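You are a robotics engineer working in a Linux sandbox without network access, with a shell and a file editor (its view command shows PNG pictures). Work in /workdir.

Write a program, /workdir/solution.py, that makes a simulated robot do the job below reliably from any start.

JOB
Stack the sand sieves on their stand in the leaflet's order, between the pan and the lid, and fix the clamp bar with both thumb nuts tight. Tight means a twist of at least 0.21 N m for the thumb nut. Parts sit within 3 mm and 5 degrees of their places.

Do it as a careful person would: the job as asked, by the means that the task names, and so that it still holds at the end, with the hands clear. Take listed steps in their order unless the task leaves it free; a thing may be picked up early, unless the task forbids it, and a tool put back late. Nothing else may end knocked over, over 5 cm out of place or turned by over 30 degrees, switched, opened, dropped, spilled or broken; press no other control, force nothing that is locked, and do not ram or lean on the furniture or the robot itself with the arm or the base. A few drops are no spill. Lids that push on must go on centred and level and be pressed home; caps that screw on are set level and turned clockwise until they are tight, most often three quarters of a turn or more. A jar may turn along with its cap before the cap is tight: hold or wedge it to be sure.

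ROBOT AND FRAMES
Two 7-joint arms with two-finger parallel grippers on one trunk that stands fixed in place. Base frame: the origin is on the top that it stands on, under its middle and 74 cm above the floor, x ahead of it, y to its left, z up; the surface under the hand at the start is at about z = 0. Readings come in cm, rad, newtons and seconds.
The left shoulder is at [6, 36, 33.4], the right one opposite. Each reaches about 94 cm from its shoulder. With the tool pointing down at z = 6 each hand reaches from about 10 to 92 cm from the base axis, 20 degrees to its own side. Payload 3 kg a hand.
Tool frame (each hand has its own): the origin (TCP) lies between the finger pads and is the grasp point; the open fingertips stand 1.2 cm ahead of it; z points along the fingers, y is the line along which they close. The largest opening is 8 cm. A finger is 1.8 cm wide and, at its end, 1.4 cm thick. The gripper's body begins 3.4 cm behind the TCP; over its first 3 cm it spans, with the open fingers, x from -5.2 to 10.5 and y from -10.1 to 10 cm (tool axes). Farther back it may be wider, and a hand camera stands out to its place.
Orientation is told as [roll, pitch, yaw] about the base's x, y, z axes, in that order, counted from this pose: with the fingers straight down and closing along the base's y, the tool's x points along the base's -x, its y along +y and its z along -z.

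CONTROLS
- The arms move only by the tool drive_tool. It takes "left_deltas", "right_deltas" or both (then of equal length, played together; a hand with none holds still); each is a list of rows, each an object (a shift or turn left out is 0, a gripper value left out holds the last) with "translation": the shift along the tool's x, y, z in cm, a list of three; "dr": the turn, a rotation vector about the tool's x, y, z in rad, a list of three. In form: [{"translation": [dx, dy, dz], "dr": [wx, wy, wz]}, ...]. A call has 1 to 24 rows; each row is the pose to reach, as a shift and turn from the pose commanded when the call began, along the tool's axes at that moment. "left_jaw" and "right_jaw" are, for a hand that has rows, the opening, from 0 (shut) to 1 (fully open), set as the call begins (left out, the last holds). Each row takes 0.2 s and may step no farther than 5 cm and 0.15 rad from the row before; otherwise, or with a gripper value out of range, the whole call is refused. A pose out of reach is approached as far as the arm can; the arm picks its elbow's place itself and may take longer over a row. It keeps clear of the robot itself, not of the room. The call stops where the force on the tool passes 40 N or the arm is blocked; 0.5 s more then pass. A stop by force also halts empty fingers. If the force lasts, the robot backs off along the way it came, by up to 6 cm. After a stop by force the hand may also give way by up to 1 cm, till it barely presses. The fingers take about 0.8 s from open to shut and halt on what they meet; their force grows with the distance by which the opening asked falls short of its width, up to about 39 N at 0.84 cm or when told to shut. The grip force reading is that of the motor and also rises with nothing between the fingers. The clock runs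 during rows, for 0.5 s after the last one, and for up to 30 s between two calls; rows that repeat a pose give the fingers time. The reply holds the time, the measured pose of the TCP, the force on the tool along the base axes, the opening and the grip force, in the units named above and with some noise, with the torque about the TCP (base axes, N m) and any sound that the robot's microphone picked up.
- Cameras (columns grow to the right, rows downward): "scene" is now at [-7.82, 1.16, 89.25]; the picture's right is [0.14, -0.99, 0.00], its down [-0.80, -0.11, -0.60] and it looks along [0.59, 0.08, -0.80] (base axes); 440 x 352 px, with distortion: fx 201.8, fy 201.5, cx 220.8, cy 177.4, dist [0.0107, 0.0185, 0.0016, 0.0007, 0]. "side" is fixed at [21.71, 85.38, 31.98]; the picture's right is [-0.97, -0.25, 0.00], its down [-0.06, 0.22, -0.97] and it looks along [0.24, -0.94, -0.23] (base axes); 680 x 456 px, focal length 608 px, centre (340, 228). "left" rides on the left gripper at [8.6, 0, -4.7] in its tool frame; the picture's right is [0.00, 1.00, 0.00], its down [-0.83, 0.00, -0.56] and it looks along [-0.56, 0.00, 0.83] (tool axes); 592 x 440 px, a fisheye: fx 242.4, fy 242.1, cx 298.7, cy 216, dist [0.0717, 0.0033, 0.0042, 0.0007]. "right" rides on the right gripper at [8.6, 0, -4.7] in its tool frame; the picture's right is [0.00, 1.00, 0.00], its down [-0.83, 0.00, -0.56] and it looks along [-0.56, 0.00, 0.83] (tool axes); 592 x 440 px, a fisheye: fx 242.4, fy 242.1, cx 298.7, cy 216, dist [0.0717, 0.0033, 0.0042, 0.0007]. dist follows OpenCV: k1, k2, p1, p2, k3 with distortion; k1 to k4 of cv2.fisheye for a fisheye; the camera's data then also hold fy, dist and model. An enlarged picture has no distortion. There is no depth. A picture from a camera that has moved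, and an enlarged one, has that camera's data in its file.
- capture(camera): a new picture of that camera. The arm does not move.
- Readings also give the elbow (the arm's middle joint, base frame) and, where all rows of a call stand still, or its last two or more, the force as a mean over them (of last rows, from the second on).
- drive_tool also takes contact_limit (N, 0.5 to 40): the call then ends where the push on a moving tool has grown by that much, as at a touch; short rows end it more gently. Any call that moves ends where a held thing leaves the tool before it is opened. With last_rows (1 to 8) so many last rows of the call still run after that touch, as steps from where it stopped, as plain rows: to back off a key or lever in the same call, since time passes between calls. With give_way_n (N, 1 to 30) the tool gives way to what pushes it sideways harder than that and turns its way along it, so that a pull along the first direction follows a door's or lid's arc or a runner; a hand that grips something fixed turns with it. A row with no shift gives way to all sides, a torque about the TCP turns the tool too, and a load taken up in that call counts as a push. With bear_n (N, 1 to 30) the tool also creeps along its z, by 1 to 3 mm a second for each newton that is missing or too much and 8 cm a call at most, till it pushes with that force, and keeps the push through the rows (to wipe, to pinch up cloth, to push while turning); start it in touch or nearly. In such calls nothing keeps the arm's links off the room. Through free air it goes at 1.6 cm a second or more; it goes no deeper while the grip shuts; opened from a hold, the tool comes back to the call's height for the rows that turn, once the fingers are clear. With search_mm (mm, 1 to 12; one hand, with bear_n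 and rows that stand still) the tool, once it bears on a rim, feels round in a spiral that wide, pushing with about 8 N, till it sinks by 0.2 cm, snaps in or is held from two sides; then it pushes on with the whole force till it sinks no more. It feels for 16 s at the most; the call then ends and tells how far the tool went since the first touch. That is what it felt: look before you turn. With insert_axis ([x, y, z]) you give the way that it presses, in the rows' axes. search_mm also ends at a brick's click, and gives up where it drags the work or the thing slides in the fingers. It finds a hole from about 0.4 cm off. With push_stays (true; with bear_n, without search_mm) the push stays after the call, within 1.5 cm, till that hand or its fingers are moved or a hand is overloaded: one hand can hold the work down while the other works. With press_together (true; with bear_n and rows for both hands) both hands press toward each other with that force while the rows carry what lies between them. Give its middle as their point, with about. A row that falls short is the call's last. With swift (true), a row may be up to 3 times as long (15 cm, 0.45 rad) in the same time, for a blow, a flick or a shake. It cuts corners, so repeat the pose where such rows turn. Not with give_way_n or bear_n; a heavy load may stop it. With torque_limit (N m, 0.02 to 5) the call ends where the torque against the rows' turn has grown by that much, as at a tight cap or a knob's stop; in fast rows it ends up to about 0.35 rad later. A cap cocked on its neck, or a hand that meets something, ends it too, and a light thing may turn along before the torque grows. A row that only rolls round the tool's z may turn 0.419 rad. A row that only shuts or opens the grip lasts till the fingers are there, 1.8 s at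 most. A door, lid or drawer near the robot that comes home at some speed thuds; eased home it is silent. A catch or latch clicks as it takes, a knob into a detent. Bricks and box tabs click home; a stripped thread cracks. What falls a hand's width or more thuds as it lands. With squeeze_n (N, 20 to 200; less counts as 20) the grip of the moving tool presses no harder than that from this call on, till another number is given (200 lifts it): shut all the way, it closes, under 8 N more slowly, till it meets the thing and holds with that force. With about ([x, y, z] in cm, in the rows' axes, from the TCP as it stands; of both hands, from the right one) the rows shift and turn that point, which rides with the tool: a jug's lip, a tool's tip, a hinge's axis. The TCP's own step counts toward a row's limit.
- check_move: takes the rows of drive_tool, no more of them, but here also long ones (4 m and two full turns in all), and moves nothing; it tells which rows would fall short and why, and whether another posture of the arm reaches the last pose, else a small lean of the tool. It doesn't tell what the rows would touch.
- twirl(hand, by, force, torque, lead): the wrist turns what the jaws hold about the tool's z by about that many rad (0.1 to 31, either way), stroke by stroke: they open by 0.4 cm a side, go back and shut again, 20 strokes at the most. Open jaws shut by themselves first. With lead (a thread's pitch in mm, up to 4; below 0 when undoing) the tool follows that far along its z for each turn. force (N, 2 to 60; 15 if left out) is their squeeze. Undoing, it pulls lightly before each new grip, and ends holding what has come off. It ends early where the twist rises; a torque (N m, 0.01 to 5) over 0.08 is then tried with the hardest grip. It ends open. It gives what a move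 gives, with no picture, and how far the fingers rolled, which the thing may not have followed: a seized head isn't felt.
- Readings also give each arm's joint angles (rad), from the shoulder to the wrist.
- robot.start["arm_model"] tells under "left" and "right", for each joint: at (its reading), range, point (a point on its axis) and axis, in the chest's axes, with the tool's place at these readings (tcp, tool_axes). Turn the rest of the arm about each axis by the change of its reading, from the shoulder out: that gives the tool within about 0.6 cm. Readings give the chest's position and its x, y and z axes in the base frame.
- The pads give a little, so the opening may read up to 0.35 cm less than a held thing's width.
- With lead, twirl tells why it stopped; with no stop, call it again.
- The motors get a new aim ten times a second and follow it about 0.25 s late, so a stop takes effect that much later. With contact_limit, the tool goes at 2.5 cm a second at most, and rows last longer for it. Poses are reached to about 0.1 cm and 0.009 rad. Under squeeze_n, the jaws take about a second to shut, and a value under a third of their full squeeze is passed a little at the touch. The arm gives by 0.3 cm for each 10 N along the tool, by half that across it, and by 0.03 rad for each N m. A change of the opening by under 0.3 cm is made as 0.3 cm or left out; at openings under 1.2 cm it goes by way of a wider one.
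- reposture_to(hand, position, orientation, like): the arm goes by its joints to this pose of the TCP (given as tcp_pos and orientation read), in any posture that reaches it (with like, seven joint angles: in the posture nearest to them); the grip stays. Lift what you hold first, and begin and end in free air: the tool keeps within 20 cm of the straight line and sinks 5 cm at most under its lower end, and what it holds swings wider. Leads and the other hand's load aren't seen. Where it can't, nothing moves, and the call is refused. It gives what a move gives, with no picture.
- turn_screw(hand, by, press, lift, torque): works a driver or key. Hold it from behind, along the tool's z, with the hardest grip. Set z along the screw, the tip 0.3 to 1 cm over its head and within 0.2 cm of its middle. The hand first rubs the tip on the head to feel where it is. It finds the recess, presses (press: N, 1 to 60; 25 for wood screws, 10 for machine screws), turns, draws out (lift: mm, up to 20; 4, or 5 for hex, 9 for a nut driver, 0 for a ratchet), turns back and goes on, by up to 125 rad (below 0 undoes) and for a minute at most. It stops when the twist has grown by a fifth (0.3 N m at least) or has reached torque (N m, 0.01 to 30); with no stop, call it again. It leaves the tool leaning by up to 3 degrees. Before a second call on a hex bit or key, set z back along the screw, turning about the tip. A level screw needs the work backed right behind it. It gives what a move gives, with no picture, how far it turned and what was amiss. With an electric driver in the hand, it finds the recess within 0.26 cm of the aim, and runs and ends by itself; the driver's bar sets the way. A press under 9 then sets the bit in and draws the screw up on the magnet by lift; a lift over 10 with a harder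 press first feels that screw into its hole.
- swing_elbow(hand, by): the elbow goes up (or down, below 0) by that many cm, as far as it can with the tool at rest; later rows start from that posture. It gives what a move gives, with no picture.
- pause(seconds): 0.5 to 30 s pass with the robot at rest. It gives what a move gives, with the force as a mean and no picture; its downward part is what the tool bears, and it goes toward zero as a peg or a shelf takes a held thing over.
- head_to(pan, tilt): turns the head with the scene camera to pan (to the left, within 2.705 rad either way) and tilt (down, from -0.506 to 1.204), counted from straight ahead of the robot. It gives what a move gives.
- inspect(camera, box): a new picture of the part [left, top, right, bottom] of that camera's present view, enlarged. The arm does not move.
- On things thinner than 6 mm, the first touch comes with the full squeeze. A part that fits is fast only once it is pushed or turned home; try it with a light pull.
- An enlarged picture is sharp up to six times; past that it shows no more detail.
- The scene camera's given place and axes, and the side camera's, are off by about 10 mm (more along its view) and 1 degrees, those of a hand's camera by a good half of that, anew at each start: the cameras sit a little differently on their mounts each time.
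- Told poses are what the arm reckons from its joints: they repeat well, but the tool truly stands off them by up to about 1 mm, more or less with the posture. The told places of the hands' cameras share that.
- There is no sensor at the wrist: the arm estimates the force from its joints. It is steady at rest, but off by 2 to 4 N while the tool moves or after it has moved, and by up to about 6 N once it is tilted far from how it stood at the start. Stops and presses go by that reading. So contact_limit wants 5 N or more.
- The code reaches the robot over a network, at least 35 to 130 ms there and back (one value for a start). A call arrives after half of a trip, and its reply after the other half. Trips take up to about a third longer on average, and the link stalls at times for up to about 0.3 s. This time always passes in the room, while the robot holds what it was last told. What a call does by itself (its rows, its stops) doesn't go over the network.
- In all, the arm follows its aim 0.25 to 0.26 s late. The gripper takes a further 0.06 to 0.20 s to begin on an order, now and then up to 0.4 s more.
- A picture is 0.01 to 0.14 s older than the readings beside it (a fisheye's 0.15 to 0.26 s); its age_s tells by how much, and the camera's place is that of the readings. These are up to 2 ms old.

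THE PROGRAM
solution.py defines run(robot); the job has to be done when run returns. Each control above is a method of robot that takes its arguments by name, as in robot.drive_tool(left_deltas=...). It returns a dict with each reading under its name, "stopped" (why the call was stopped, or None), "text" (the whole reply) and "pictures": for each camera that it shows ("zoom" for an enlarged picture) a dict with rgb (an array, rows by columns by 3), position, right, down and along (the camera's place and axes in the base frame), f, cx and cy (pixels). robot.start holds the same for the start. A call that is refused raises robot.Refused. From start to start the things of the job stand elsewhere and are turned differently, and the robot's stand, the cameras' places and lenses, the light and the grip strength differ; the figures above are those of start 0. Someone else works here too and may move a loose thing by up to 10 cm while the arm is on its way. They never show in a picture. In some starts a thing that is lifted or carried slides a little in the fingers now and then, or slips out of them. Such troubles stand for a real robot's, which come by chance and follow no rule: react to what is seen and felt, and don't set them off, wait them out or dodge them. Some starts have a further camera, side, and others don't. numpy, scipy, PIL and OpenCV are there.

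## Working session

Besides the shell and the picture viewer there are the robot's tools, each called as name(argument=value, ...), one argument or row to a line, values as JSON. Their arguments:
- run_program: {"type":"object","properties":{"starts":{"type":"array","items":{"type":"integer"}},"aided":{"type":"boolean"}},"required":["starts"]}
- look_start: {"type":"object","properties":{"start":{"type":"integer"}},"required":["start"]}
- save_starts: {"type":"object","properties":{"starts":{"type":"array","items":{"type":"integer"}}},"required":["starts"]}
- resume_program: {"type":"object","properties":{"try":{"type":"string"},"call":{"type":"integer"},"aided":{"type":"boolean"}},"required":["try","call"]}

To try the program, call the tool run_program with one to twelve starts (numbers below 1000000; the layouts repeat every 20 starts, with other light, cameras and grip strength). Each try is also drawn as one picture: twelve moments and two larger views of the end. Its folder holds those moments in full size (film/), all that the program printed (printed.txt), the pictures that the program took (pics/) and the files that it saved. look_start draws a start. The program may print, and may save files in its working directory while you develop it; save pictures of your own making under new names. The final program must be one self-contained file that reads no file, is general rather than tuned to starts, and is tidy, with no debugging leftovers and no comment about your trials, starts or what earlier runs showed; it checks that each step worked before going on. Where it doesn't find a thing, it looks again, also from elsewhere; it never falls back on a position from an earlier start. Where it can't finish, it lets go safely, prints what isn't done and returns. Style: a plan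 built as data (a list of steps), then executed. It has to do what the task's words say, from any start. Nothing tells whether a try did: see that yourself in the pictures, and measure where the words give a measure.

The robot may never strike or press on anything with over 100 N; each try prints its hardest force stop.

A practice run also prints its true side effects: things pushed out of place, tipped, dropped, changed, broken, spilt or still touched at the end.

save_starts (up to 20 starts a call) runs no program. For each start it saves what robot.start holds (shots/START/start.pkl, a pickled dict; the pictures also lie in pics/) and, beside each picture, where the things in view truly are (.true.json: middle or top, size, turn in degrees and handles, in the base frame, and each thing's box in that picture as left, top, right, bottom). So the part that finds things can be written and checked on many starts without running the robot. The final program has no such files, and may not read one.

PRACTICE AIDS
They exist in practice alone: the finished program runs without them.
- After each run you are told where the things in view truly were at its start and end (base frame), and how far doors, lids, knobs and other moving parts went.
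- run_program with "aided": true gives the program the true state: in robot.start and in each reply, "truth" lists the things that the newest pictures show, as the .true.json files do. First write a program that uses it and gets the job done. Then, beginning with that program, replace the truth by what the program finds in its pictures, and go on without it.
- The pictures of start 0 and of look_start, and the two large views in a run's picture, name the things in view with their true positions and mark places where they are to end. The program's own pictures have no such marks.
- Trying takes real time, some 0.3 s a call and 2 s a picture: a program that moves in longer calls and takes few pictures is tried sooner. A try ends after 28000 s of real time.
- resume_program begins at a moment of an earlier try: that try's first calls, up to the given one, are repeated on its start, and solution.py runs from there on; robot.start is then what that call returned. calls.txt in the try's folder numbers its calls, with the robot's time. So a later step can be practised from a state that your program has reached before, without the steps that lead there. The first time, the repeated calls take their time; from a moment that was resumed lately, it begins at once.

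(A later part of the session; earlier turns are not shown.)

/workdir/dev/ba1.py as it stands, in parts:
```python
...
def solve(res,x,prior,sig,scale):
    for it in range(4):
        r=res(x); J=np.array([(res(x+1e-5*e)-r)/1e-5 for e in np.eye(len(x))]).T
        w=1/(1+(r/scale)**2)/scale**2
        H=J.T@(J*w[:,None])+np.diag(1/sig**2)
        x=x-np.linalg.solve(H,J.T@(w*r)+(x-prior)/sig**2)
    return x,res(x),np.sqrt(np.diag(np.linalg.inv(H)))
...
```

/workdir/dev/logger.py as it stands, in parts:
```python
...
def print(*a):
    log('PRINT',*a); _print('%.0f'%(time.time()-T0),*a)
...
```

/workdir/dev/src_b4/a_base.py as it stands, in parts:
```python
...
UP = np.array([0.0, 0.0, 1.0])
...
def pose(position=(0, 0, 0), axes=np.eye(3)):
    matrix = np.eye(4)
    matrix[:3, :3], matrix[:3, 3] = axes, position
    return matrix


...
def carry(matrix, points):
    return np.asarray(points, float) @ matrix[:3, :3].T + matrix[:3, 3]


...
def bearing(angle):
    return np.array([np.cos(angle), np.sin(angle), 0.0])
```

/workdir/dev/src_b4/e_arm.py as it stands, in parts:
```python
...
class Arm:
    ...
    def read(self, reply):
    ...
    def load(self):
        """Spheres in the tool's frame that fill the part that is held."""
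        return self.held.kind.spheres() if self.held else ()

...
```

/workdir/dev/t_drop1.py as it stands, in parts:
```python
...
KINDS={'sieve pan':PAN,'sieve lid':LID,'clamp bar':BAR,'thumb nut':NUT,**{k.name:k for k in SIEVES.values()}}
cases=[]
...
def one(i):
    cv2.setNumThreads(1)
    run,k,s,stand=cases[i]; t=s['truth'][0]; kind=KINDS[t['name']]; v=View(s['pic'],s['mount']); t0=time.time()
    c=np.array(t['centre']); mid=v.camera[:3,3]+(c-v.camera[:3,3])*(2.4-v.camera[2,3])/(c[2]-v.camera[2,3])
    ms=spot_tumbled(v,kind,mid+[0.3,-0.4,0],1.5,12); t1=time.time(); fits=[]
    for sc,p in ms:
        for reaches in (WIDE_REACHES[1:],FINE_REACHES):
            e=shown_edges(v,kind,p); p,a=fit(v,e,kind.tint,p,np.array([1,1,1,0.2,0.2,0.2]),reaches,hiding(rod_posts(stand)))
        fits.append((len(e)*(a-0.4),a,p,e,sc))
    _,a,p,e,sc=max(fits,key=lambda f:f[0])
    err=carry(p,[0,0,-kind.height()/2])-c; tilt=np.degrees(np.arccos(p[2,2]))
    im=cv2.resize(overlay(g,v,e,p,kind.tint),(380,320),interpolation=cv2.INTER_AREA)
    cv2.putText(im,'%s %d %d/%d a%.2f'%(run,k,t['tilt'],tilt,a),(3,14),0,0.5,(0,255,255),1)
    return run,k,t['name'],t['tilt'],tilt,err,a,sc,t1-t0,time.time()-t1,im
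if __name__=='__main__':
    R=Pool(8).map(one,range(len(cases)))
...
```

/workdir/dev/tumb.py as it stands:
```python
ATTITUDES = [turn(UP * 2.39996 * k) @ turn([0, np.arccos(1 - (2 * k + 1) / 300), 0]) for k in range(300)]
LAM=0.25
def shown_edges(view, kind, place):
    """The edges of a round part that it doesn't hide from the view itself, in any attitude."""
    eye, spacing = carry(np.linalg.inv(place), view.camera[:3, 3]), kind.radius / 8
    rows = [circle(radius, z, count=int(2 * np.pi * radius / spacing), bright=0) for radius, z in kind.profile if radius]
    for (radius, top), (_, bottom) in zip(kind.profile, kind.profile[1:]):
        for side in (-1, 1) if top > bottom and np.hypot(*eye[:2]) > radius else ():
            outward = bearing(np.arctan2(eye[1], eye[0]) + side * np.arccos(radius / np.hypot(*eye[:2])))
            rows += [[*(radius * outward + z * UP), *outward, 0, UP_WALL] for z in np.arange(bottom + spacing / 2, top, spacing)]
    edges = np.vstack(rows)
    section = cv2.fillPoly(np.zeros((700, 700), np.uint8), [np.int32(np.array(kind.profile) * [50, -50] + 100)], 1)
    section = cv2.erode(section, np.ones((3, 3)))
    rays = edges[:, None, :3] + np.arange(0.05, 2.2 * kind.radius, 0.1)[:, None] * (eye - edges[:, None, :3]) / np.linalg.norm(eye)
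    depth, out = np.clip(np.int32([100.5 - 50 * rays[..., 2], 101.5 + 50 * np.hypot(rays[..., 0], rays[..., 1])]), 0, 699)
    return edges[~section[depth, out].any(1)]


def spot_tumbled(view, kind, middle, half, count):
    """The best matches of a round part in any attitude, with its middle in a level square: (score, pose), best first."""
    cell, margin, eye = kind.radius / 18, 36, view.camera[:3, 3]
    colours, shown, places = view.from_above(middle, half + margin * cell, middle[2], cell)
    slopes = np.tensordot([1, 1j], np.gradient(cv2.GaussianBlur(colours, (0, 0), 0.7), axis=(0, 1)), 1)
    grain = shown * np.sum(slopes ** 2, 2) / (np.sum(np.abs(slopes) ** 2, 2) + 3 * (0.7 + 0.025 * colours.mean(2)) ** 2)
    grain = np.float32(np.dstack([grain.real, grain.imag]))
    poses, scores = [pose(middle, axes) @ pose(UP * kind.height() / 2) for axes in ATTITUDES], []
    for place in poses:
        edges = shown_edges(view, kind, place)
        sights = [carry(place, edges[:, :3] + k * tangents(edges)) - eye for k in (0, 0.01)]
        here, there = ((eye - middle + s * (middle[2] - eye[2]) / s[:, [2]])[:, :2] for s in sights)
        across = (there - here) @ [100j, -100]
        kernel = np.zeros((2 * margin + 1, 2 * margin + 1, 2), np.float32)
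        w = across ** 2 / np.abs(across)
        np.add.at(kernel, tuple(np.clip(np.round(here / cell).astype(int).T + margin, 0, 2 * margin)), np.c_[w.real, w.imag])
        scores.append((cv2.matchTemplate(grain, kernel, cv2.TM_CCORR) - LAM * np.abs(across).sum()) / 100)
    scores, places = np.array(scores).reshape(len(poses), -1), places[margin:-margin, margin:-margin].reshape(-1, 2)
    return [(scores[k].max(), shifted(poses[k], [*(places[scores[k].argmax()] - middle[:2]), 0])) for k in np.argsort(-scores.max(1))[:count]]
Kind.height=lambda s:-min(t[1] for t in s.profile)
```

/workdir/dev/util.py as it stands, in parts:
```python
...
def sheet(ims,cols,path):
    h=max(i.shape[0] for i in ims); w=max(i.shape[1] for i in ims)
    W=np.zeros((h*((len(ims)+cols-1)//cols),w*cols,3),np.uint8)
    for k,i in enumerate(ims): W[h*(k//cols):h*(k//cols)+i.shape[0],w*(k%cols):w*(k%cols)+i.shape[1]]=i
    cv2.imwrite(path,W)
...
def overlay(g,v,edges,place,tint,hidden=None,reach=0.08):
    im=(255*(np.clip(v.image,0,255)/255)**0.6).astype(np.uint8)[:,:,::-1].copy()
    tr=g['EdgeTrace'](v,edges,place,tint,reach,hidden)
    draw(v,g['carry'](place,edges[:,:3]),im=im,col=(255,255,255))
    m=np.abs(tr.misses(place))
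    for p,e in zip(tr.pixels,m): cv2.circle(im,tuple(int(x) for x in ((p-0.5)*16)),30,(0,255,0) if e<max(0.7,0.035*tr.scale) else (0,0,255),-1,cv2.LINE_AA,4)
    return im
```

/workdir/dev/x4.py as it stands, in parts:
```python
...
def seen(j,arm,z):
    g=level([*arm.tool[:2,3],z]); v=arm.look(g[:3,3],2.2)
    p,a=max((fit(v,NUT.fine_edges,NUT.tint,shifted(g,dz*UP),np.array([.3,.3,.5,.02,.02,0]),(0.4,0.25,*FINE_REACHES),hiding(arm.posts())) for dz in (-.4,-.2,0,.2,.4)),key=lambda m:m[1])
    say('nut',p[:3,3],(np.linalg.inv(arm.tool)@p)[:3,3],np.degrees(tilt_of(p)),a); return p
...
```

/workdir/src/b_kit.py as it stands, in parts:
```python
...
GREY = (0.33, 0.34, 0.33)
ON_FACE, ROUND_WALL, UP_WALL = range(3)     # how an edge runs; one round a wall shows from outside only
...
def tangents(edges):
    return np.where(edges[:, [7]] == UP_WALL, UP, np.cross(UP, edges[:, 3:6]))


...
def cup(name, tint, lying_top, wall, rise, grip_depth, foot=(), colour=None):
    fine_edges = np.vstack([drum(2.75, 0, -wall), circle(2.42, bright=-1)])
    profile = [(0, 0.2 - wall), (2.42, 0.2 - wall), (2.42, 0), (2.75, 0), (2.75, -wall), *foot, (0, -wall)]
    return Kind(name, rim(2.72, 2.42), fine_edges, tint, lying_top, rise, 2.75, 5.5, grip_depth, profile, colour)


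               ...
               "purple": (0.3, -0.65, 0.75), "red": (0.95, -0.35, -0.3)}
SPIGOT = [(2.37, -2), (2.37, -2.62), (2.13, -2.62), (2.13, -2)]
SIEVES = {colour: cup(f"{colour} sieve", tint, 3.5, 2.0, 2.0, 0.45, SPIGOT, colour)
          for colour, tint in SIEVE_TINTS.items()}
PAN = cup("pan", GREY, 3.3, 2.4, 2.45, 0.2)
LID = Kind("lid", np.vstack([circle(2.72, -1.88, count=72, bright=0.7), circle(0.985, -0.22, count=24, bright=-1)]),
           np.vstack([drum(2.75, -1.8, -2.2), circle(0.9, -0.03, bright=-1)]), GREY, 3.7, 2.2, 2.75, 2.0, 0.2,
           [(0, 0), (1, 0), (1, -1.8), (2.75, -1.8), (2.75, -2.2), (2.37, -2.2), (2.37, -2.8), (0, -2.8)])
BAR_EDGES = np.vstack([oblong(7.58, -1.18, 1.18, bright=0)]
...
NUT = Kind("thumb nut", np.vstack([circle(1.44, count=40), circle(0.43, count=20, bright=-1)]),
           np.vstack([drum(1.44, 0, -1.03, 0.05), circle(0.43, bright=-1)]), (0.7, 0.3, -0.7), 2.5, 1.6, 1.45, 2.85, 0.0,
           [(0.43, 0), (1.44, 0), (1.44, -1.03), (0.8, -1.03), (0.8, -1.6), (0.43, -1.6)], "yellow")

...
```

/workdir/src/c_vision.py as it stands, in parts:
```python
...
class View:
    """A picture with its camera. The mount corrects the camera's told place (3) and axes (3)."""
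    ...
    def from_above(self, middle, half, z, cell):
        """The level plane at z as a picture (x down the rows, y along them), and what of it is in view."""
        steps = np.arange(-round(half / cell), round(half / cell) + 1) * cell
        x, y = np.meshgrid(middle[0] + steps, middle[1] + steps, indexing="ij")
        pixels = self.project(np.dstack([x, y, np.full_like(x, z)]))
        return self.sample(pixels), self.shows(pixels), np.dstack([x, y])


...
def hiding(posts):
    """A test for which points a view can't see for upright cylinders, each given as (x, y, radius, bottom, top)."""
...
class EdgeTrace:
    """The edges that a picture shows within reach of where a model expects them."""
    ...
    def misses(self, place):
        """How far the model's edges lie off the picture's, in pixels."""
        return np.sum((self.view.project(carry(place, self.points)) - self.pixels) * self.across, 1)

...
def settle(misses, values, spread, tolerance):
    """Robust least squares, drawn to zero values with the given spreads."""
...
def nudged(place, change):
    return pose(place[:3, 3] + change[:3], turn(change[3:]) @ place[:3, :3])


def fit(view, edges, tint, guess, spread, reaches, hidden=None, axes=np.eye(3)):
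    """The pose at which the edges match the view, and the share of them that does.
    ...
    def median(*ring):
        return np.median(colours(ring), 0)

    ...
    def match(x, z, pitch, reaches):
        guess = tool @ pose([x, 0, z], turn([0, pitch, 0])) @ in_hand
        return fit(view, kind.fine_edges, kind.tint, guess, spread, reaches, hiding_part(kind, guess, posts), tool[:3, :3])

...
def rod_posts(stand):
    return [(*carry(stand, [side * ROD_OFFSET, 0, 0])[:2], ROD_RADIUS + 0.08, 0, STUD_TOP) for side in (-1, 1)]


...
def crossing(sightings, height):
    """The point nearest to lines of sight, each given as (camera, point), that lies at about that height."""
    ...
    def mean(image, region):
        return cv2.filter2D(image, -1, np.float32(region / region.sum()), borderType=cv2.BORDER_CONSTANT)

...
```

View /workdir/view/m.png

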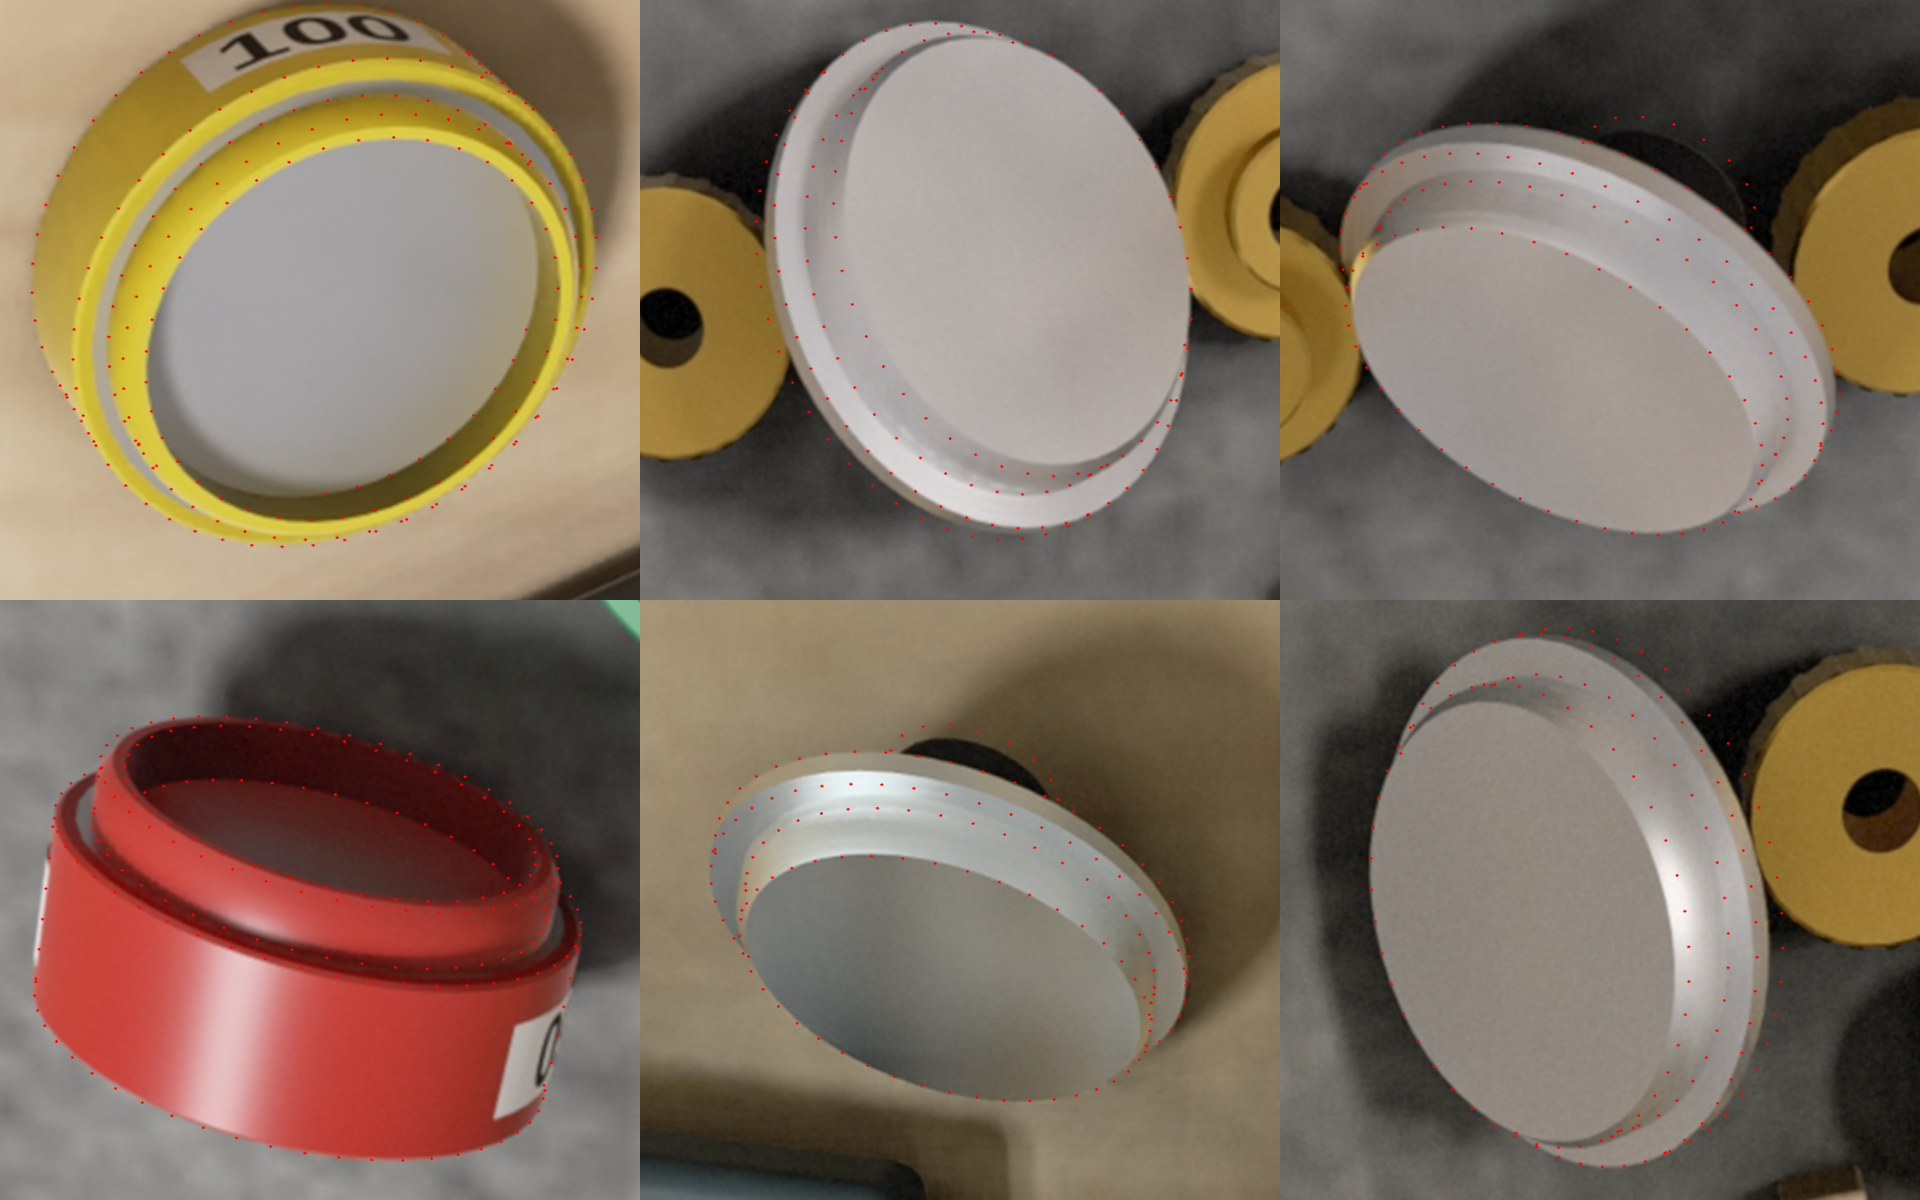

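```bash
cd /workdir/dev && cat > t_prof3.py <<'E'
from t_drop1 import *
from scipy.optimize import least_squares
R=pickle.load(open('trueposes.pkl','rb'))
init={'sieve':[(0,-1.8),(2.42,-1.8),(2.42,0),(2.75,0),(2.75,-2.0),(2.53,-2.0),(2.38,-2.0),(2.27,-2.62),(2.12,-2.62),(2.12,-2.0),(0,-2)],
 'lid':[(0,0),(0.98,-0.15),(1,-1.8),(2.73,-1.9),(2.75,-2.15),(2.38,-2.15),(2.26,-2.8),(0,-2.8)],'pan':PAN.profile,'nut':NUT.profile}
for name,group in (('sieve',[*SIEVES.values()]),('lid',[LID]),('pan',[PAN]),('nut',[NUT])):
    prof=np.array(init[name],float); p0=prof.copy(); S=[[View(s['pic'],s['mount']),p,stand,np.array(s['truth'][0]['centre'])] for (run,k,s,stand),(a,p) in zip(cases,R) if KINDS[s['name']] in group and a>0.35 and (s['truth'][0]['tilt']>8 or name!='sieve' or k%3==0)]
    kind=group[0]
    for it in range(8):
        kind.profile=[tuple(x) for x in prof]; A=np.zeros((len(prof),2,2)); B=np.zeros((len(prof),2)); ag=[]; hit=np.zeros((len(prof),2))
        for s in S:
            v,p,stand,c=s; e=shown_edges(v,kind,p); 
            p,a=fit(v,e,GREY,p,np.array([.05,.05,.03,0.03,0.03,0.03]),(0.08,0.06),hiding(rod_posts(stand))); s[1]=p; ag.append(a)
            tr=EdgeTrace(v,e,p,GREY,0.08 if it<4 else 0.05,hiding(rod_posts(stand))); m=tr.misses(p)/tr.scale; P=tr.points.copy(); rr=np.hypot(P[:,0],P[:,1])
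            J=[]
            for d in (np.c_[P[:,:2]/rr[:,None],0*rr],UP):
                tr.points=P+1e-3*d; J.append((tr.misses(p)/tr.scale-m)/1e-3)
            J=np.array(J).T; w=tr.distinct/(0.03**2+m**2)
            for i,(r,z) in enumerate(prof):
                k=(abs(rr-r)<1e-6)&(abs(P[:,2]-z)<1e-6); A[i]+=(J[k]*w[k,None]).T@J[k]; B[i]+=(J[k]*w[k,None]).T@m[k]
                hit[i]+=[np.sum(tr.distinct[k]&(abs(m[k])<0.035)),np.sum((abs(np.hypot(e[:,0],e[:,1])-r)<1e-6)&(abs(e[:,2]-z)<1e-6))]
        for i in range(len(prof)):
            if prof[i,0]: prof[i]-=np.linalg.solve(A[i]+np.eye(2)*300,B[i]+300*(prof[i]-p0[i]))
    print(name,len(S),np.percentile(ag,[5,25,50,75]),np.mean([carry(s[1],[0,0,-kind.height()/2])-s[3] for s in S],0))
    for x,h in zip(prof,hit): print('   ',x,'%.2f of %d'%(h[0]/max(1,h[1]),h[1]))
E
OMP_NUM_THREADS=1 python3 t_prof3.py
```

```text
sieve 44 [0.64 0.78 0.87 0.9 ] [-0.    0.    0.04]
    [ 0.  -1.8] 0.00 of 0
    [ 2.45 -1.72] 0.80 of 322
    [2.43 0.  ] 0.92 of 1578
    [ 2.74 -0.05] 0.84 of 1970
    [ 2.75 -1.95] 0.81 of 1277
    [ 2.55 -2.02] 0.56 of 406
    [ 2.4  -2.01] 0.49 of 246
    [ 2.27 -2.65] 0.56 of 634
    [ 2.14 -2.67] 0.67 of 408
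    [ 2.14 -2.  ] 0.94 of 79
    [ 0. -2.] 0.00 of 0
lid 8 [0.69 0.78 0.87 0.87] [-0.01 -0.03  0.02]
    [0. 0.] 0.00 of 0
    [ 0.99 -0.18] 0.76 of 33
    [ 0.99 -1.8 ] 0.20 of 10
    [ 2.74 -1.91] 0.89 of 228
    [ 2.75 -2.16] 0.90 of 331
    [ 2.4  -2.17] 0.60 of 179
    [ 2.27 -2.81] 0.84 of 287
    [ 0.  -2.8] 0.00 of 0
pan 16 [0.77 0.85 0.89 0.93] [-0.04 -0.05  0.04]
    [ 0.  -2.2] 0.00 of 0
    [ 2.46 -2.16] 0.52 of 66
    [2.44 0.  ] 0.80 of 572
    [ 2.73 -0.05] 0.94 of 712
    [ 2.74 -2.4 ] 0.95 of 434
    [ 0.  -2.4] 0.00 of 0
nut 22 [0.54 0.71 0.81 0.88] [-0.01 -0.01  0.  ]
    [ 0.43 -0.01] 0.84 of 180
    [ 1.43 -0.02] 0.81 of 830
    [ 1.43 -1.  ] 0.77 of 735
    [ 0.82 -1.03] 0.85 of 179
    [ 0.82 -1.6 ] 0.76 of 350
    [ 0.43 -1.62] 0.75 of 153/workdir/dev/t_prof3.py:16: RuntimeWarning: invalid value encountered in divide
  for d in (np.c_[P[:,:2]/rr[:,None],0*rr],UP):
```

```bash
cd /workdir && python3 - <<'E'
def sub(path,a,b):
    s=open(path).read(); assert s.count(a)==1,(path,a,s.count(a)); open(path,'w').write(s.replace(a,b))
K='src/b_kit.py'
sub(K,"[(0, 0.2 - wall), (2.42, 0.2 - wall), (2.42, 0), (2.75, 0), (2.75, -wall), *foot, (0, -wall)]","[(0, 0.25 - wall), (2.44, 0.25 - wall), (2.44, 0), (2.74, -0.04), (2.75, 0.02 - wall), *foot, (0, -wall)]")
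sub(K,"[(2.37, -2), (2.37, -2.62), (2.13, -2.62), (2.13, -2)]","[(2.54, -2), (2.4, -2), (2.27, -2.64), (2.14, -2.64), (2.14, -2)]")
sub(K,"[(0, 0), (1, 0), (1, -1.8), (2.75, -1.8), (2.75, -2.2), (2.37, -2.2), (2.37, -2.8), (0, -2.8)]","[(0, 0), (0.99, -0.18), (0.99, -1.8), (2.74, -1.9), (2.75, -2.16), (2.4, -2.17), (2.27, -2.8), (0, -2.8)]")
sub(K,"[(0.43, 0), (1.44, 0), (1.44, -1.03), (0.8, -1.03), (0.8, -1.6), (0.43, -1.6)]","[(0.43, 0), (1.43, 0), (1.43, -1), (0.82, -1.03), (0.82, -1.6), (0.43, -1.6)]")
T='dev/tumb.py'
sub(T,'''    for (radius, top), (_, bottom) in zip(kind.profile, kind.profile[1:]):
        for side in (-1, 1) if top > bottom and np.hypot(*eye[:2]) > radius else ():
            outward = bearing(np.arctan2(eye[1], eye[0]) + side * np.arccos(radius / np.hypot(*eye[:2])))
            rows += [[*(radius * outward + z * UP), *outward, 0, UP_WALL] for z in np.arange(bottom + spacing / 2, top, spacing)]
''','''    for upper, lower in zip(kind.profile, kind.profile[1:]):
        wall = np.linspace(upper, lower, max(0, int((upper[1] - lower[1]) / spacing)) + 2)[1:-1]
        for (radius, z), side in product(wall[wall[:, 0] < np.hypot(*eye[:2])], (-1, 1)):
            outward = bearing(np.arctan2(eye[1], eye[0]) + side * np.arccos(radius / np.hypot(*eye[:2])))
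            rows.append([*(radius * outward + z * UP), *outward, 0, UP_WALL])
''')
E
cd dev; sed -i 's/Pool(8)/Pool(2)/; s/np.array(\[1,1,1,0.2,0.2,0.2\])/np.array([.5,.5,.5,0.1,0.1,0.1])/; s/WIDE_REACHES\[1:\],FINE/WIDE_REACHES[2:],FINE/; s/1.5,12)/1.5,20)/' t_drop1.py; OMP_NUM_THREADS=1 OPENBLAS_NUM_THREADS=1 python3 t_drop1.py
```

```text
0 2 yellow sieve 0 170 [0.04 0.02 0.49] a0.35 s1.55
0 3 red sieve 13 14 [ 0.39  0.09 -0.53] a0.29 s0.77
0 5 blue sieve 41 136 [0.44 0.2  0.46] a0.34 s1.21
0 6 green sieve 25 171 [ 0.27 -0.13  0.41] a0.32 s1.38
10 1 blue sieve 0 176 [-0.01 -0.07  0.4 ] a0.34 s1.60
10 5 yellow sieve 180 163 [ 0.06 -0.26  0.8 ] a0.42 s1.21
10 12 thumb nut 0 11 [ 0.07 -0.07  0.16] a0.97 s0.43
10 18 sieve pan 11 19 [-0.02 -0.1   0.12] a0.96 s0.64
10 19 yellow sieve 180 173 [-0.22 -0.5   0.96] a0.40 s1.27
11 2 yellow sieve 0 159 [ 0.02 -0.05  0.68] a0.30 s1.57
11 3 purple sieve 16 164 [-0.07 -0.2   0.54] a0.41 s1.10
11 5 blue sieve 0 135 [0.09 0.17 1.52] a0.34 s1.34
11 6 green sieve 40 148 [ 0.27  0.08 -0.05] a0.29 s1.13
11 7 yellow sieve 0 169 [-0.12  0.02  0.78] a0.44 s1.61
11 8 purple sieve 16 163 [ 0.06 -0.15  0.64] a0.36 s1.18
11 9 red sieve 0 147 [-0.18  0.16  0.5 ] a0.34 s1.18
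11 11 blue sieve 0 178 [-0.06  0.03  0.59] a0.40 s1.28
11 12 purple sieve 16 160 [ 0.06 -0.11  0.56] a0.47 s1.47
11 18 thumb nut 0 13 [-0.17  0.02 -0.17] a0.93 s0.56
11 20 blue sieve 0 174 [0.01 0.02 0.4 ] a0.32 s1.49
12 2 yellow sieve 0 167 [ 0.03 -0.06  0.3 ] a0.34 s1.53
12 4 red sieve 43 38 [ 0.52 -0.41 -1.26] a0.48 s0.86
12 6 blue sieve 14 166 [ 0.02 -0.2   0.65] a0.42 s1.27
12 7 purple sieve 63 110 [-1.94 -2.58 -1.79] a0.47 s0.62
12 8 red sieve 43 50 [ 0.02 -0.13  0.16] a0.42 s0.91
12 10 blue sieve 14 152 [-0.07 -0.2   0.75] a0.44 s1.24
12 11 purple sieve 63 125 [-0.26 -0.66  0.55] a0.28 s1.10
12 16 thumb nut 90 95 [ 0.41  0.16 -1.78] a0.79 s0.29
12 19 sieve pan 16 165 [-0.   -0.15  0.02] a0.76 s0.46
12 23 sieve pan 16 27 [-0.06 -0.39 -0.07] a0.95 s0.73
14 2 yellow sieve 19 21 [-0.06  0.08 -0.07] a0.50 s0.71
14 3 purple sieve 3 174 [-0.    0.02  0.64] a0.36 s1.45
14 6 purple sieve 3 161 [0.05 0.02 0.8 ] a0.37 s1.48
14 10 blue sieve 0 178 [-0.01  0.08  0.6 ] a0.36 s1.27
14 11 purple sieve 3 155 [-0.25 -0.3   1.28] a0.32 s1.27
15 4 red sieve 0 170 [-0.05 -0.11  0.72] a0.33 s1.58
15 17 sieve pan 15 24 [ 0.12 -0.37 -0.25] a0.98 s0.53
15 19 purple sieve 0 173 [-0.06 -0.29  1.01] a0.36 s1.28
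6 1 yellow sieve 16 164 [ 0.18 -0.26  0.45] a0.35 s0.83
6 4 yellow sieve 16 162 [ 0.19 -0.21  0.64] a0.37 s1.16
6 5 purple sieve 0 175 [-0.14 -1.04 -1.03] a0.28 s1.26
6 6 red sieve 51 49 [0.15 0.1  0.61] a0.41 s0.51
6 8 blue sieve 0 129 [0.1  0.03 1.06] a0.38 s1.27
6 9 yellow sieve 16 166 [ 0.14 -0.1   0.4 ] a0.33 s1.00
6 10 red sieve 51 135 [-0.25 -0.18 -0.04] a0.33 s1.04
6 16 thumb nut 0 14 [ 0.21  0.14 -0.44] a0.93 s0.59
6 22 purple sieve 0 147 [ 0.32  0.71 -0.9 ] a0.31 s1.45
8 2 yellow sieve 0 180 [-0.09 -0.04  0.68] a0.42 s1.53
8 3 purple sieve 180 176 [-0.13  0.14  0.72] a0.38 s1.21
8 5 blue sieve 24 156 [-0.05 -0.27  0.63] a0.40 s1.14
8 6 yellow sieve 0 158 [-0.25  0.39  0.  ] a0.35 s1.56
8 10 blue sieve 24 161 [ 0.05 -0.29  0.51] a0.46 s1.62
52 110 1.1023340853777799 0.6584218740463257 [0.32 0.38 0.74 0.85] [0.07 0.08 0.24]
```

```bash
cd /workdir/dev && python3 - <<'E'
def sub(path,a,b):
    s=open(path).read(); assert s.count(a)==1,(path,a,s.count(a)); open(path,'w').write(s.replace(a,b))
T='tumb.py'
sub(T,"        scores.append((cv2.matchTemplate(grain, kernel, cv2.TM_CCORR) - LAM * np.abs(across).sum()) / 100)\n",
"        kernel = cv2.GaussianBlur(kernel, (0, 0), 0.8)\n        scores.append(cv2.matchTemplate(grain, kernel / np.linalg.norm(kernel), cv2.TM_CCORR) / 20)\n")
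E
OMP_NUM_THREADS=1 OPENBLAS_NUM_THREADS=1 python3 t_drop1.py
```

```text
0 3 red sieve 13 16 [-0.08  0.1   0.13] a0.42 s0.87
0 8 sieve pan 90 101 [-0.18 -2.3  -0.84] a0.16 s0.42
0 15 thumb nut 90 90 [ 0.13  0.09 -0.64] a0.63 s0.51
10 3 yellow sieve 180 0 [ 0.01  0.03 -0.57] a0.52 s0.94
10 5 yellow sieve 180 163 [ 0.06 -0.31  0.28] a0.42 s0.96
10 6 purple sieve 180 25 [-0.21 -0.23  0.46] a0.45 s1.02
10 12 thumb nut 0 11 [ 0.07 -0.07  0.16] a0.97 s0.73
10 18 sieve pan 11 19 [-0.01 -0.09  0.12] a0.96 s0.93
10 19 yellow sieve 180 173 [-0.22 -0.5   0.96] a0.40 s0.99
11 7 yellow sieve 0 8 [-0.06 -0.13  0.15] a0.99 s1.09
11 18 thumb nut 0 14 [-0.2   0.03 -0.33] a0.96 s0.85
12 7 purple sieve 63 7 [ 0.02 -0.32  0.36] a0.19 s0.61
12 16 thumb nut 90 95 [ 0.41  0.16 -1.78] a0.79 s0.52
12 19 sieve pan 16 164 [ 0.08 -0.17  0.2 ] a0.90 s0.71
12 23 sieve pan 16 27 [-0.07 -0.38 -0.07] a0.94 s0.91
14 10 blue sieve 0 5 [-0.48 -0.13  0.63] a0.53 s0.99
14 11 purple sieve 3 6 [-0.09 -0.08  0.33] a0.53 s0.90
15 14 sieve lid 136 136 [ 0.13 -0.18  0.23] a0.57 s0.59
15 17 sieve pan 15 22 [ 0.09 -0.33 -0.27] a0.94 s0.72
6 1 yellow sieve 16 11 [ 0.37 -0.25 -0.64] a0.49 s0.74
6 9 yellow sieve 16 17 [-0.05 -0.09  0.19] a0.59 s0.83
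6 16 thumb nut 0 14 [ 0.24  0.15 -0.59] a0.92 s0.85
6 22 purple sieve 0 23 [ 0.63  0.75 -0.87] a0.44 s0.93
8 3 purple sieve 180 31 [ 0.1  -0.42 -0.25] a0.45 s0.91
8 9 sieve pan 30 25 [-0.1   0.    0.02] a0.56 s0.57
8 20 thumb nut 90 90 [ 0.14 -0.62 -1.43] a0.82 s0.54
26 110 1.0625185706398703 0.5996691963889382 [0.45 0.75 0.85 0.91] [0.06 0.06 0.11]
```

```bash
cd /workdir/dev && python3 - <<'E'
s=open('tumb.py').read()
a=s.index('def spot_tumbled'); b=s.index('Kind.height=')
s=s[:a]+'''def spot_tumbled(view, kind, middle, half):
    """For each of the attitudes, the best score of a round part in a level square, and where its middle is then."""
    cell, margin, eye = kind.radius / 18, 36, view.camera[:3, 3]
    colours, shown, places = view.from_above(middle, half + margin * cell, middle[2], cell)
    slopes = np.tensordot([1, 1j], np.gradient(cv2.GaussianBlur(colours, (0, 0), 0.7), axis=(0, 1)), 1)
    grain = shown * np.sum(slopes ** 2, 2) / (np.sum(np.abs(slopes) ** 2, 2) + 3 * (0.7 + 0.025 * colours.mean(2)) ** 2)
    grain, scores = np.float32(np.dstack([grain.real, grain.imag])), []
    for axes in ATTITUDES:
        place = pose(middle, axes) @ pose(UP * kind.height() / 2)
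        edges = shown_edges(view, kind, place)
        sights = [carry(place, edges[:, :3] + k * tangents(edges)) - eye for k in (0, 0.01)]
        here, there = ((eye - middle + s * (middle[2] - eye[2]) / s[:, [2]])[:, :2] for s in sights)
        across = (there - here) @ [100j, -100]
        kernel = np.zeros((2 * margin + 1, 2 * margin + 1, 2), np.float32)
        w = across ** 2 / np.abs(across)
        np.add.at(kernel, tuple(np.clip(np.round(here / cell).astype(int).T + margin, 0, 2 * margin)), np.c_[w.real, w.imag])
        kernel = cv2.GaussianBlur(kernel, (0, 0), 0.8)
        scores.append(cv2.matchTemplate(grain, kernel / np.linalg.norm(kernel), cv2.TM_CCORR).ravel() / 20)
    places = places[margin:-margin, margin:-margin].reshape(-1, 2)[np.argmax(scores, 1)]
    return np.max(scores, 1), np.c_[places, np.full(len(places), middle[2])]


def fit_views(sights, tint, guess, spread, reaches, hidden=None):
    spread, change = np.maximum(spread, 1e-5), np.zeros(6)
    for reach in reaches:
        traces = [EdgeTrace(view, edges, nudged(guess, change), tint, reach, hidden) for view, edges in sights]
        change = settle(lambda c: np.concatenate([trace.misses(nudged(guess, c)) for trace in traces]), change, spread, max(0.5, 0.2 * reach * traces[0].scale))
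    place = nudged(guess, change)
    return place, np.mean([trace.agreement(place) for trace in traces])


def fit_tumbled(views, kind, place, posts):
    """The pose of a round part near a guess, the share of its edges that match, and a score among such poses."""
    for reaches in REACHES:
        sights = [(view, shown_edges(view, kind, place)) for view in views]
        place, agreement = fit_views(sights, kind.tint, place, np.array([0.3, 0.3, 0.3, 0.1, 0.1, 0.1]), reaches, hiding(posts))
    return (agreement - OFF) * sum(len(edges) for _, edges in sights), agreement, place


def find_tumbled(views, kind, middle, half, posts):
    scores, middles = zip(*[spot_tumbled(view, kind, middle, half) for view in views])
    ranks, fits = np.argsort(-np.sum(scores, 0)), []
    for k in [0, len(ATTITUDES) - 1, *ranks[ranks < len(ranks) / 2][:8], *ranks[ranks >= len(ranks) / 2][:8]]:
        centre = crossing([(view.camera[:3, 3], seen[k]) for view, seen in zip(views, middles)], middle[2])
        fits.append(fit_tumbled(views, kind, pose(centre, ATTITUDES[k]) @ pose(UP * kind.height() / 2), posts))
    return sorted(fits, key=lambda match: -match[0])

REACHES=((0.2,0.12),(0.1,0.08),(0.06,0.06)); OFF=0.4
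'''+s[b:]
s=s.replace("(1 - (2 * k + 1) / 300), 0]) for k in range(300)]","(1 - k / 150), 0]) for k in range(301)]")
open('tumb.py','w').write(s)
E
cat > t_drop2.py <<'E'
from t_drop1 import *
from itertools import combinations
G={}
for i,(run,k,s,stand) in enumerate(cases): G.setdefault((run,s['name'],tuple(np.round(s['truth'][0]['centre'][:2]))),[]).append(i)
pairs=[p for g_ in G.values() for p in combinations(g_,2)]
def two(pair):
    cv2.setNumThreads(1)
    run,k,s,stand=cases[pair[0]]; t=s['truth'][0]; kind=KINDS[t['name']]; vs=[View(cases[i][2]['pic'],cases[i][2]['mount']) for i in pair]; t0=time.time()
    c=np.array(t['centre']); v=vs[0]; mid=v.camera[:3,3]+(c-v.camera[:3,3])*(2.4-v.camera[2,3])/(c[2]-v.camera[2,3])
    fits=find_tumbled(vs,kind,mid+[0.2,-0.2,0],1.8,rod_posts(stand)); sc,a,p=fits[0]
    other=max([f[0] for f in fits if f[2][:3,2]@p[:3,2]<0]+[0])
    err=carry(p,[0,0,-kind.height()/2])-c; tilt=np.degrees(np.arccos(p[2,2])); ims=[]
    for v,i in zip(vs,pair):
        im=cv2.resize(overlay(g,v,shown_edges(v,kind,p),p,kind.tint),(320,270),interpolation=cv2.INTER_AREA)
        cv2.putText(im,'%s %d %d/%d a%.2f'%(run,cases[i][1],t['tilt'],tilt,a),(3,14),0,0.5,(0,255,255),1); ims.append(im)
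    return run,[cases[i][1] for i in pair],t['name'],t['tilt'],tilt,err,a,other/sc,time.time()-t0,np.linalg.norm(vs[0].camera[:3,3]-vs[1].camera[:3,3]),ims
if __name__=='__main__':
    R=Pool(2).map(two,pairs)
    bad=[r for r in R if abs(r[3]-r[4])>4 or np.linalg.norm(r[5])>0.35 or r[6]<0.55 or r[7]>0.8]
    for r in bad: print(r[0],r[1],r[2],r[3],'%.0f'%r[4],r[5],'a%.2f other %.2f'%r[6:8],'base %.0f'%r[9])
    print(len(bad),len(R),np.mean([r[8] for r in R]), np.percentile([r[6] for r in R],[5,25,50,75]),np.median([np.abs(r[5]) for r in R],0))
    sheet([im for r in bad[:12] for im in r[-1]],6,'/workdir/view/m.png')
E
OMP_NUM_THREADS=1 OPENBLAS_NUM_THREADS=1 python3 t_drop2.py
```

```text
0 [5, 21] blue sieve 41 39 [ 0.06 -0.   -0.1 ] a0.53 other 0.00 base 30
0 [9, 21] blue sieve 41 39 [-0.1   0.03  0.01] a0.53 other 0.00 base 8
10 [3, 5] yellow sieve 180 180 [-0.06 -0.04 -0.14] a0.43 other 0.39 base 23
10 [3, 19] yellow sieve 180 179 [-0.08 -0.04 -0.13] a0.46 other 0.00 base 30
10 [5, 19] yellow sieve 180 178 [-0.16 -0.19  0.38] a0.40 other 0.00 base 9
10 [6, 20] purple sieve 180 178 [-0.21 -0.13  0.46] a0.44 other 0.00 base 9
11 [3, 8] purple sieve 16 12 [-0.04 -0.01 -0.16] a0.48 other 0.00 base 16
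12 [19, 23] sieve pan 16 165 [-0.03 -0.14 -0.01] a0.81 other 0.70 base 24
12 [16, 20] thumb nut 90 84 [-0.08 -0.23 -0.17] a0.50 other 0.00 base 16
14 [3, 11] purple sieve 3 10 [-0.    0.07  0.08] a0.44 other 0.00 base 24
14 [4, 7] red sieve 90 90 [-0.    0.12 -0.23] a0.51 other 0.00 base 19
15 [5, 14] sieve lid 136 137 [-0.03 -0.12 -0.11] a0.55 other 0.00 base 29
6 [1, 4] yellow sieve 16 10 [ 0.16 -0.1  -0.17] a0.44 other 0.00 base 17
6 [1, 9] yellow sieve 16 13 [ 0.09 -0.02 -0.12] a0.51 other 0.00 base 24
6 [4, 9] yellow sieve 16 14 [ 0.12 -0.05 -0.07] a0.49 other 0.00 base 25
6 [5, 22] purple sieve 0 1 [ 0.05 -0.18 -0.11] a0.48 other 0.00 base 31
6 [15, 19] sieve lid 136 135 [-0.02 -0.1  -0.17] a0.51 other 0.00 base 16
8 [3, 7] purple sieve 180 180 [0.06 0.01 0.18] a0.43 other 0.00 base 17
8 [9, 19] sieve pan 30 30 [-0.09 -0.09 -0.12] a0.54 other 0.50 base 8
8 [16, 20] thumb nut 90 89 [-0.05  0.03 -0.04] a0.51 other 0.00 base 24
20 76 2.418542024336363 [0.44 0.55 0.68 0.79] [0.04 0.04 0.07]
```

```bash
cd /workdir/dev && python3 - <<'E'
s=open('tumb.py').read()
s=s.replace('''    return (agreement - OFF) * sum(len(edges) for _, edges in sights), agreement, place
''','''    shares = [fit(view, edges, kind.tint, place, np.array([0.1, 0.1, 0.1, 0.01, 0.01, 0.01]), (0.08, 0.06), hiding(posts))[1] for view, edges in sights]
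    return sum((share - OFF) * len(edges) for share, (_, edges) in zip(shares, sights)), min(shares), place
''').replace('OFF=0.4','OFF=0.3').replace("((0.2,0.12),(0.1,0.08),(0.06,0.06))","((0.2,0.15,0.12),(0.12,0.1,0.1))")
open('tumb.py','w').write(s)
E
OMP_NUM_THREADS=1 OPENBLAS_NUM_THREADS=1 python3 t_drop2.py
```

```text
0 [5, 21] blue sieve 41 40 [ 0.06 -0.01 -0.13] a0.39 other 0.00 base 30
0 [8, 20] sieve pan 90 90 [-0.09  0.03 -0.03] a0.23 other 0.40 base 8
10 [3, 19] yellow sieve 180 179 [-0.07 -0.04 -0.11] a0.34 other 0.60 base 30
10 [5, 19] yellow sieve 180 179 [-0.16 -0.17  0.35] a0.35 other 0.19 base 9
10 [6, 20] purple sieve 180 179 [-0.19 -0.11  0.42] a0.26 other 0.29 base 9
14 [3, 11] purple sieve 3 1 [-0.04 -0.01  0.23] a0.52 other 0.36 base 24
15 [5, 14] sieve lid 136 138 [-0.03 -0.13 -0.12] a0.45 other 0.40 base 29
6 [1, 4] yellow sieve 16 18 [ 0.12 -0.03  0.06] a0.45 other 0.35 base 17
6 [5, 22] purple sieve 0 3 [ 0.05 -0.18 -0.1 ] a0.38 other 0.00 base 31
8 [3, 7] purple sieve 180 180 [0.07 0.01 0.19] a0.21 other 0.09 base 17
10 76 3.1935395190590308 [0.35 0.66 0.78 0.85] [0.04 0.04 0.06]
```

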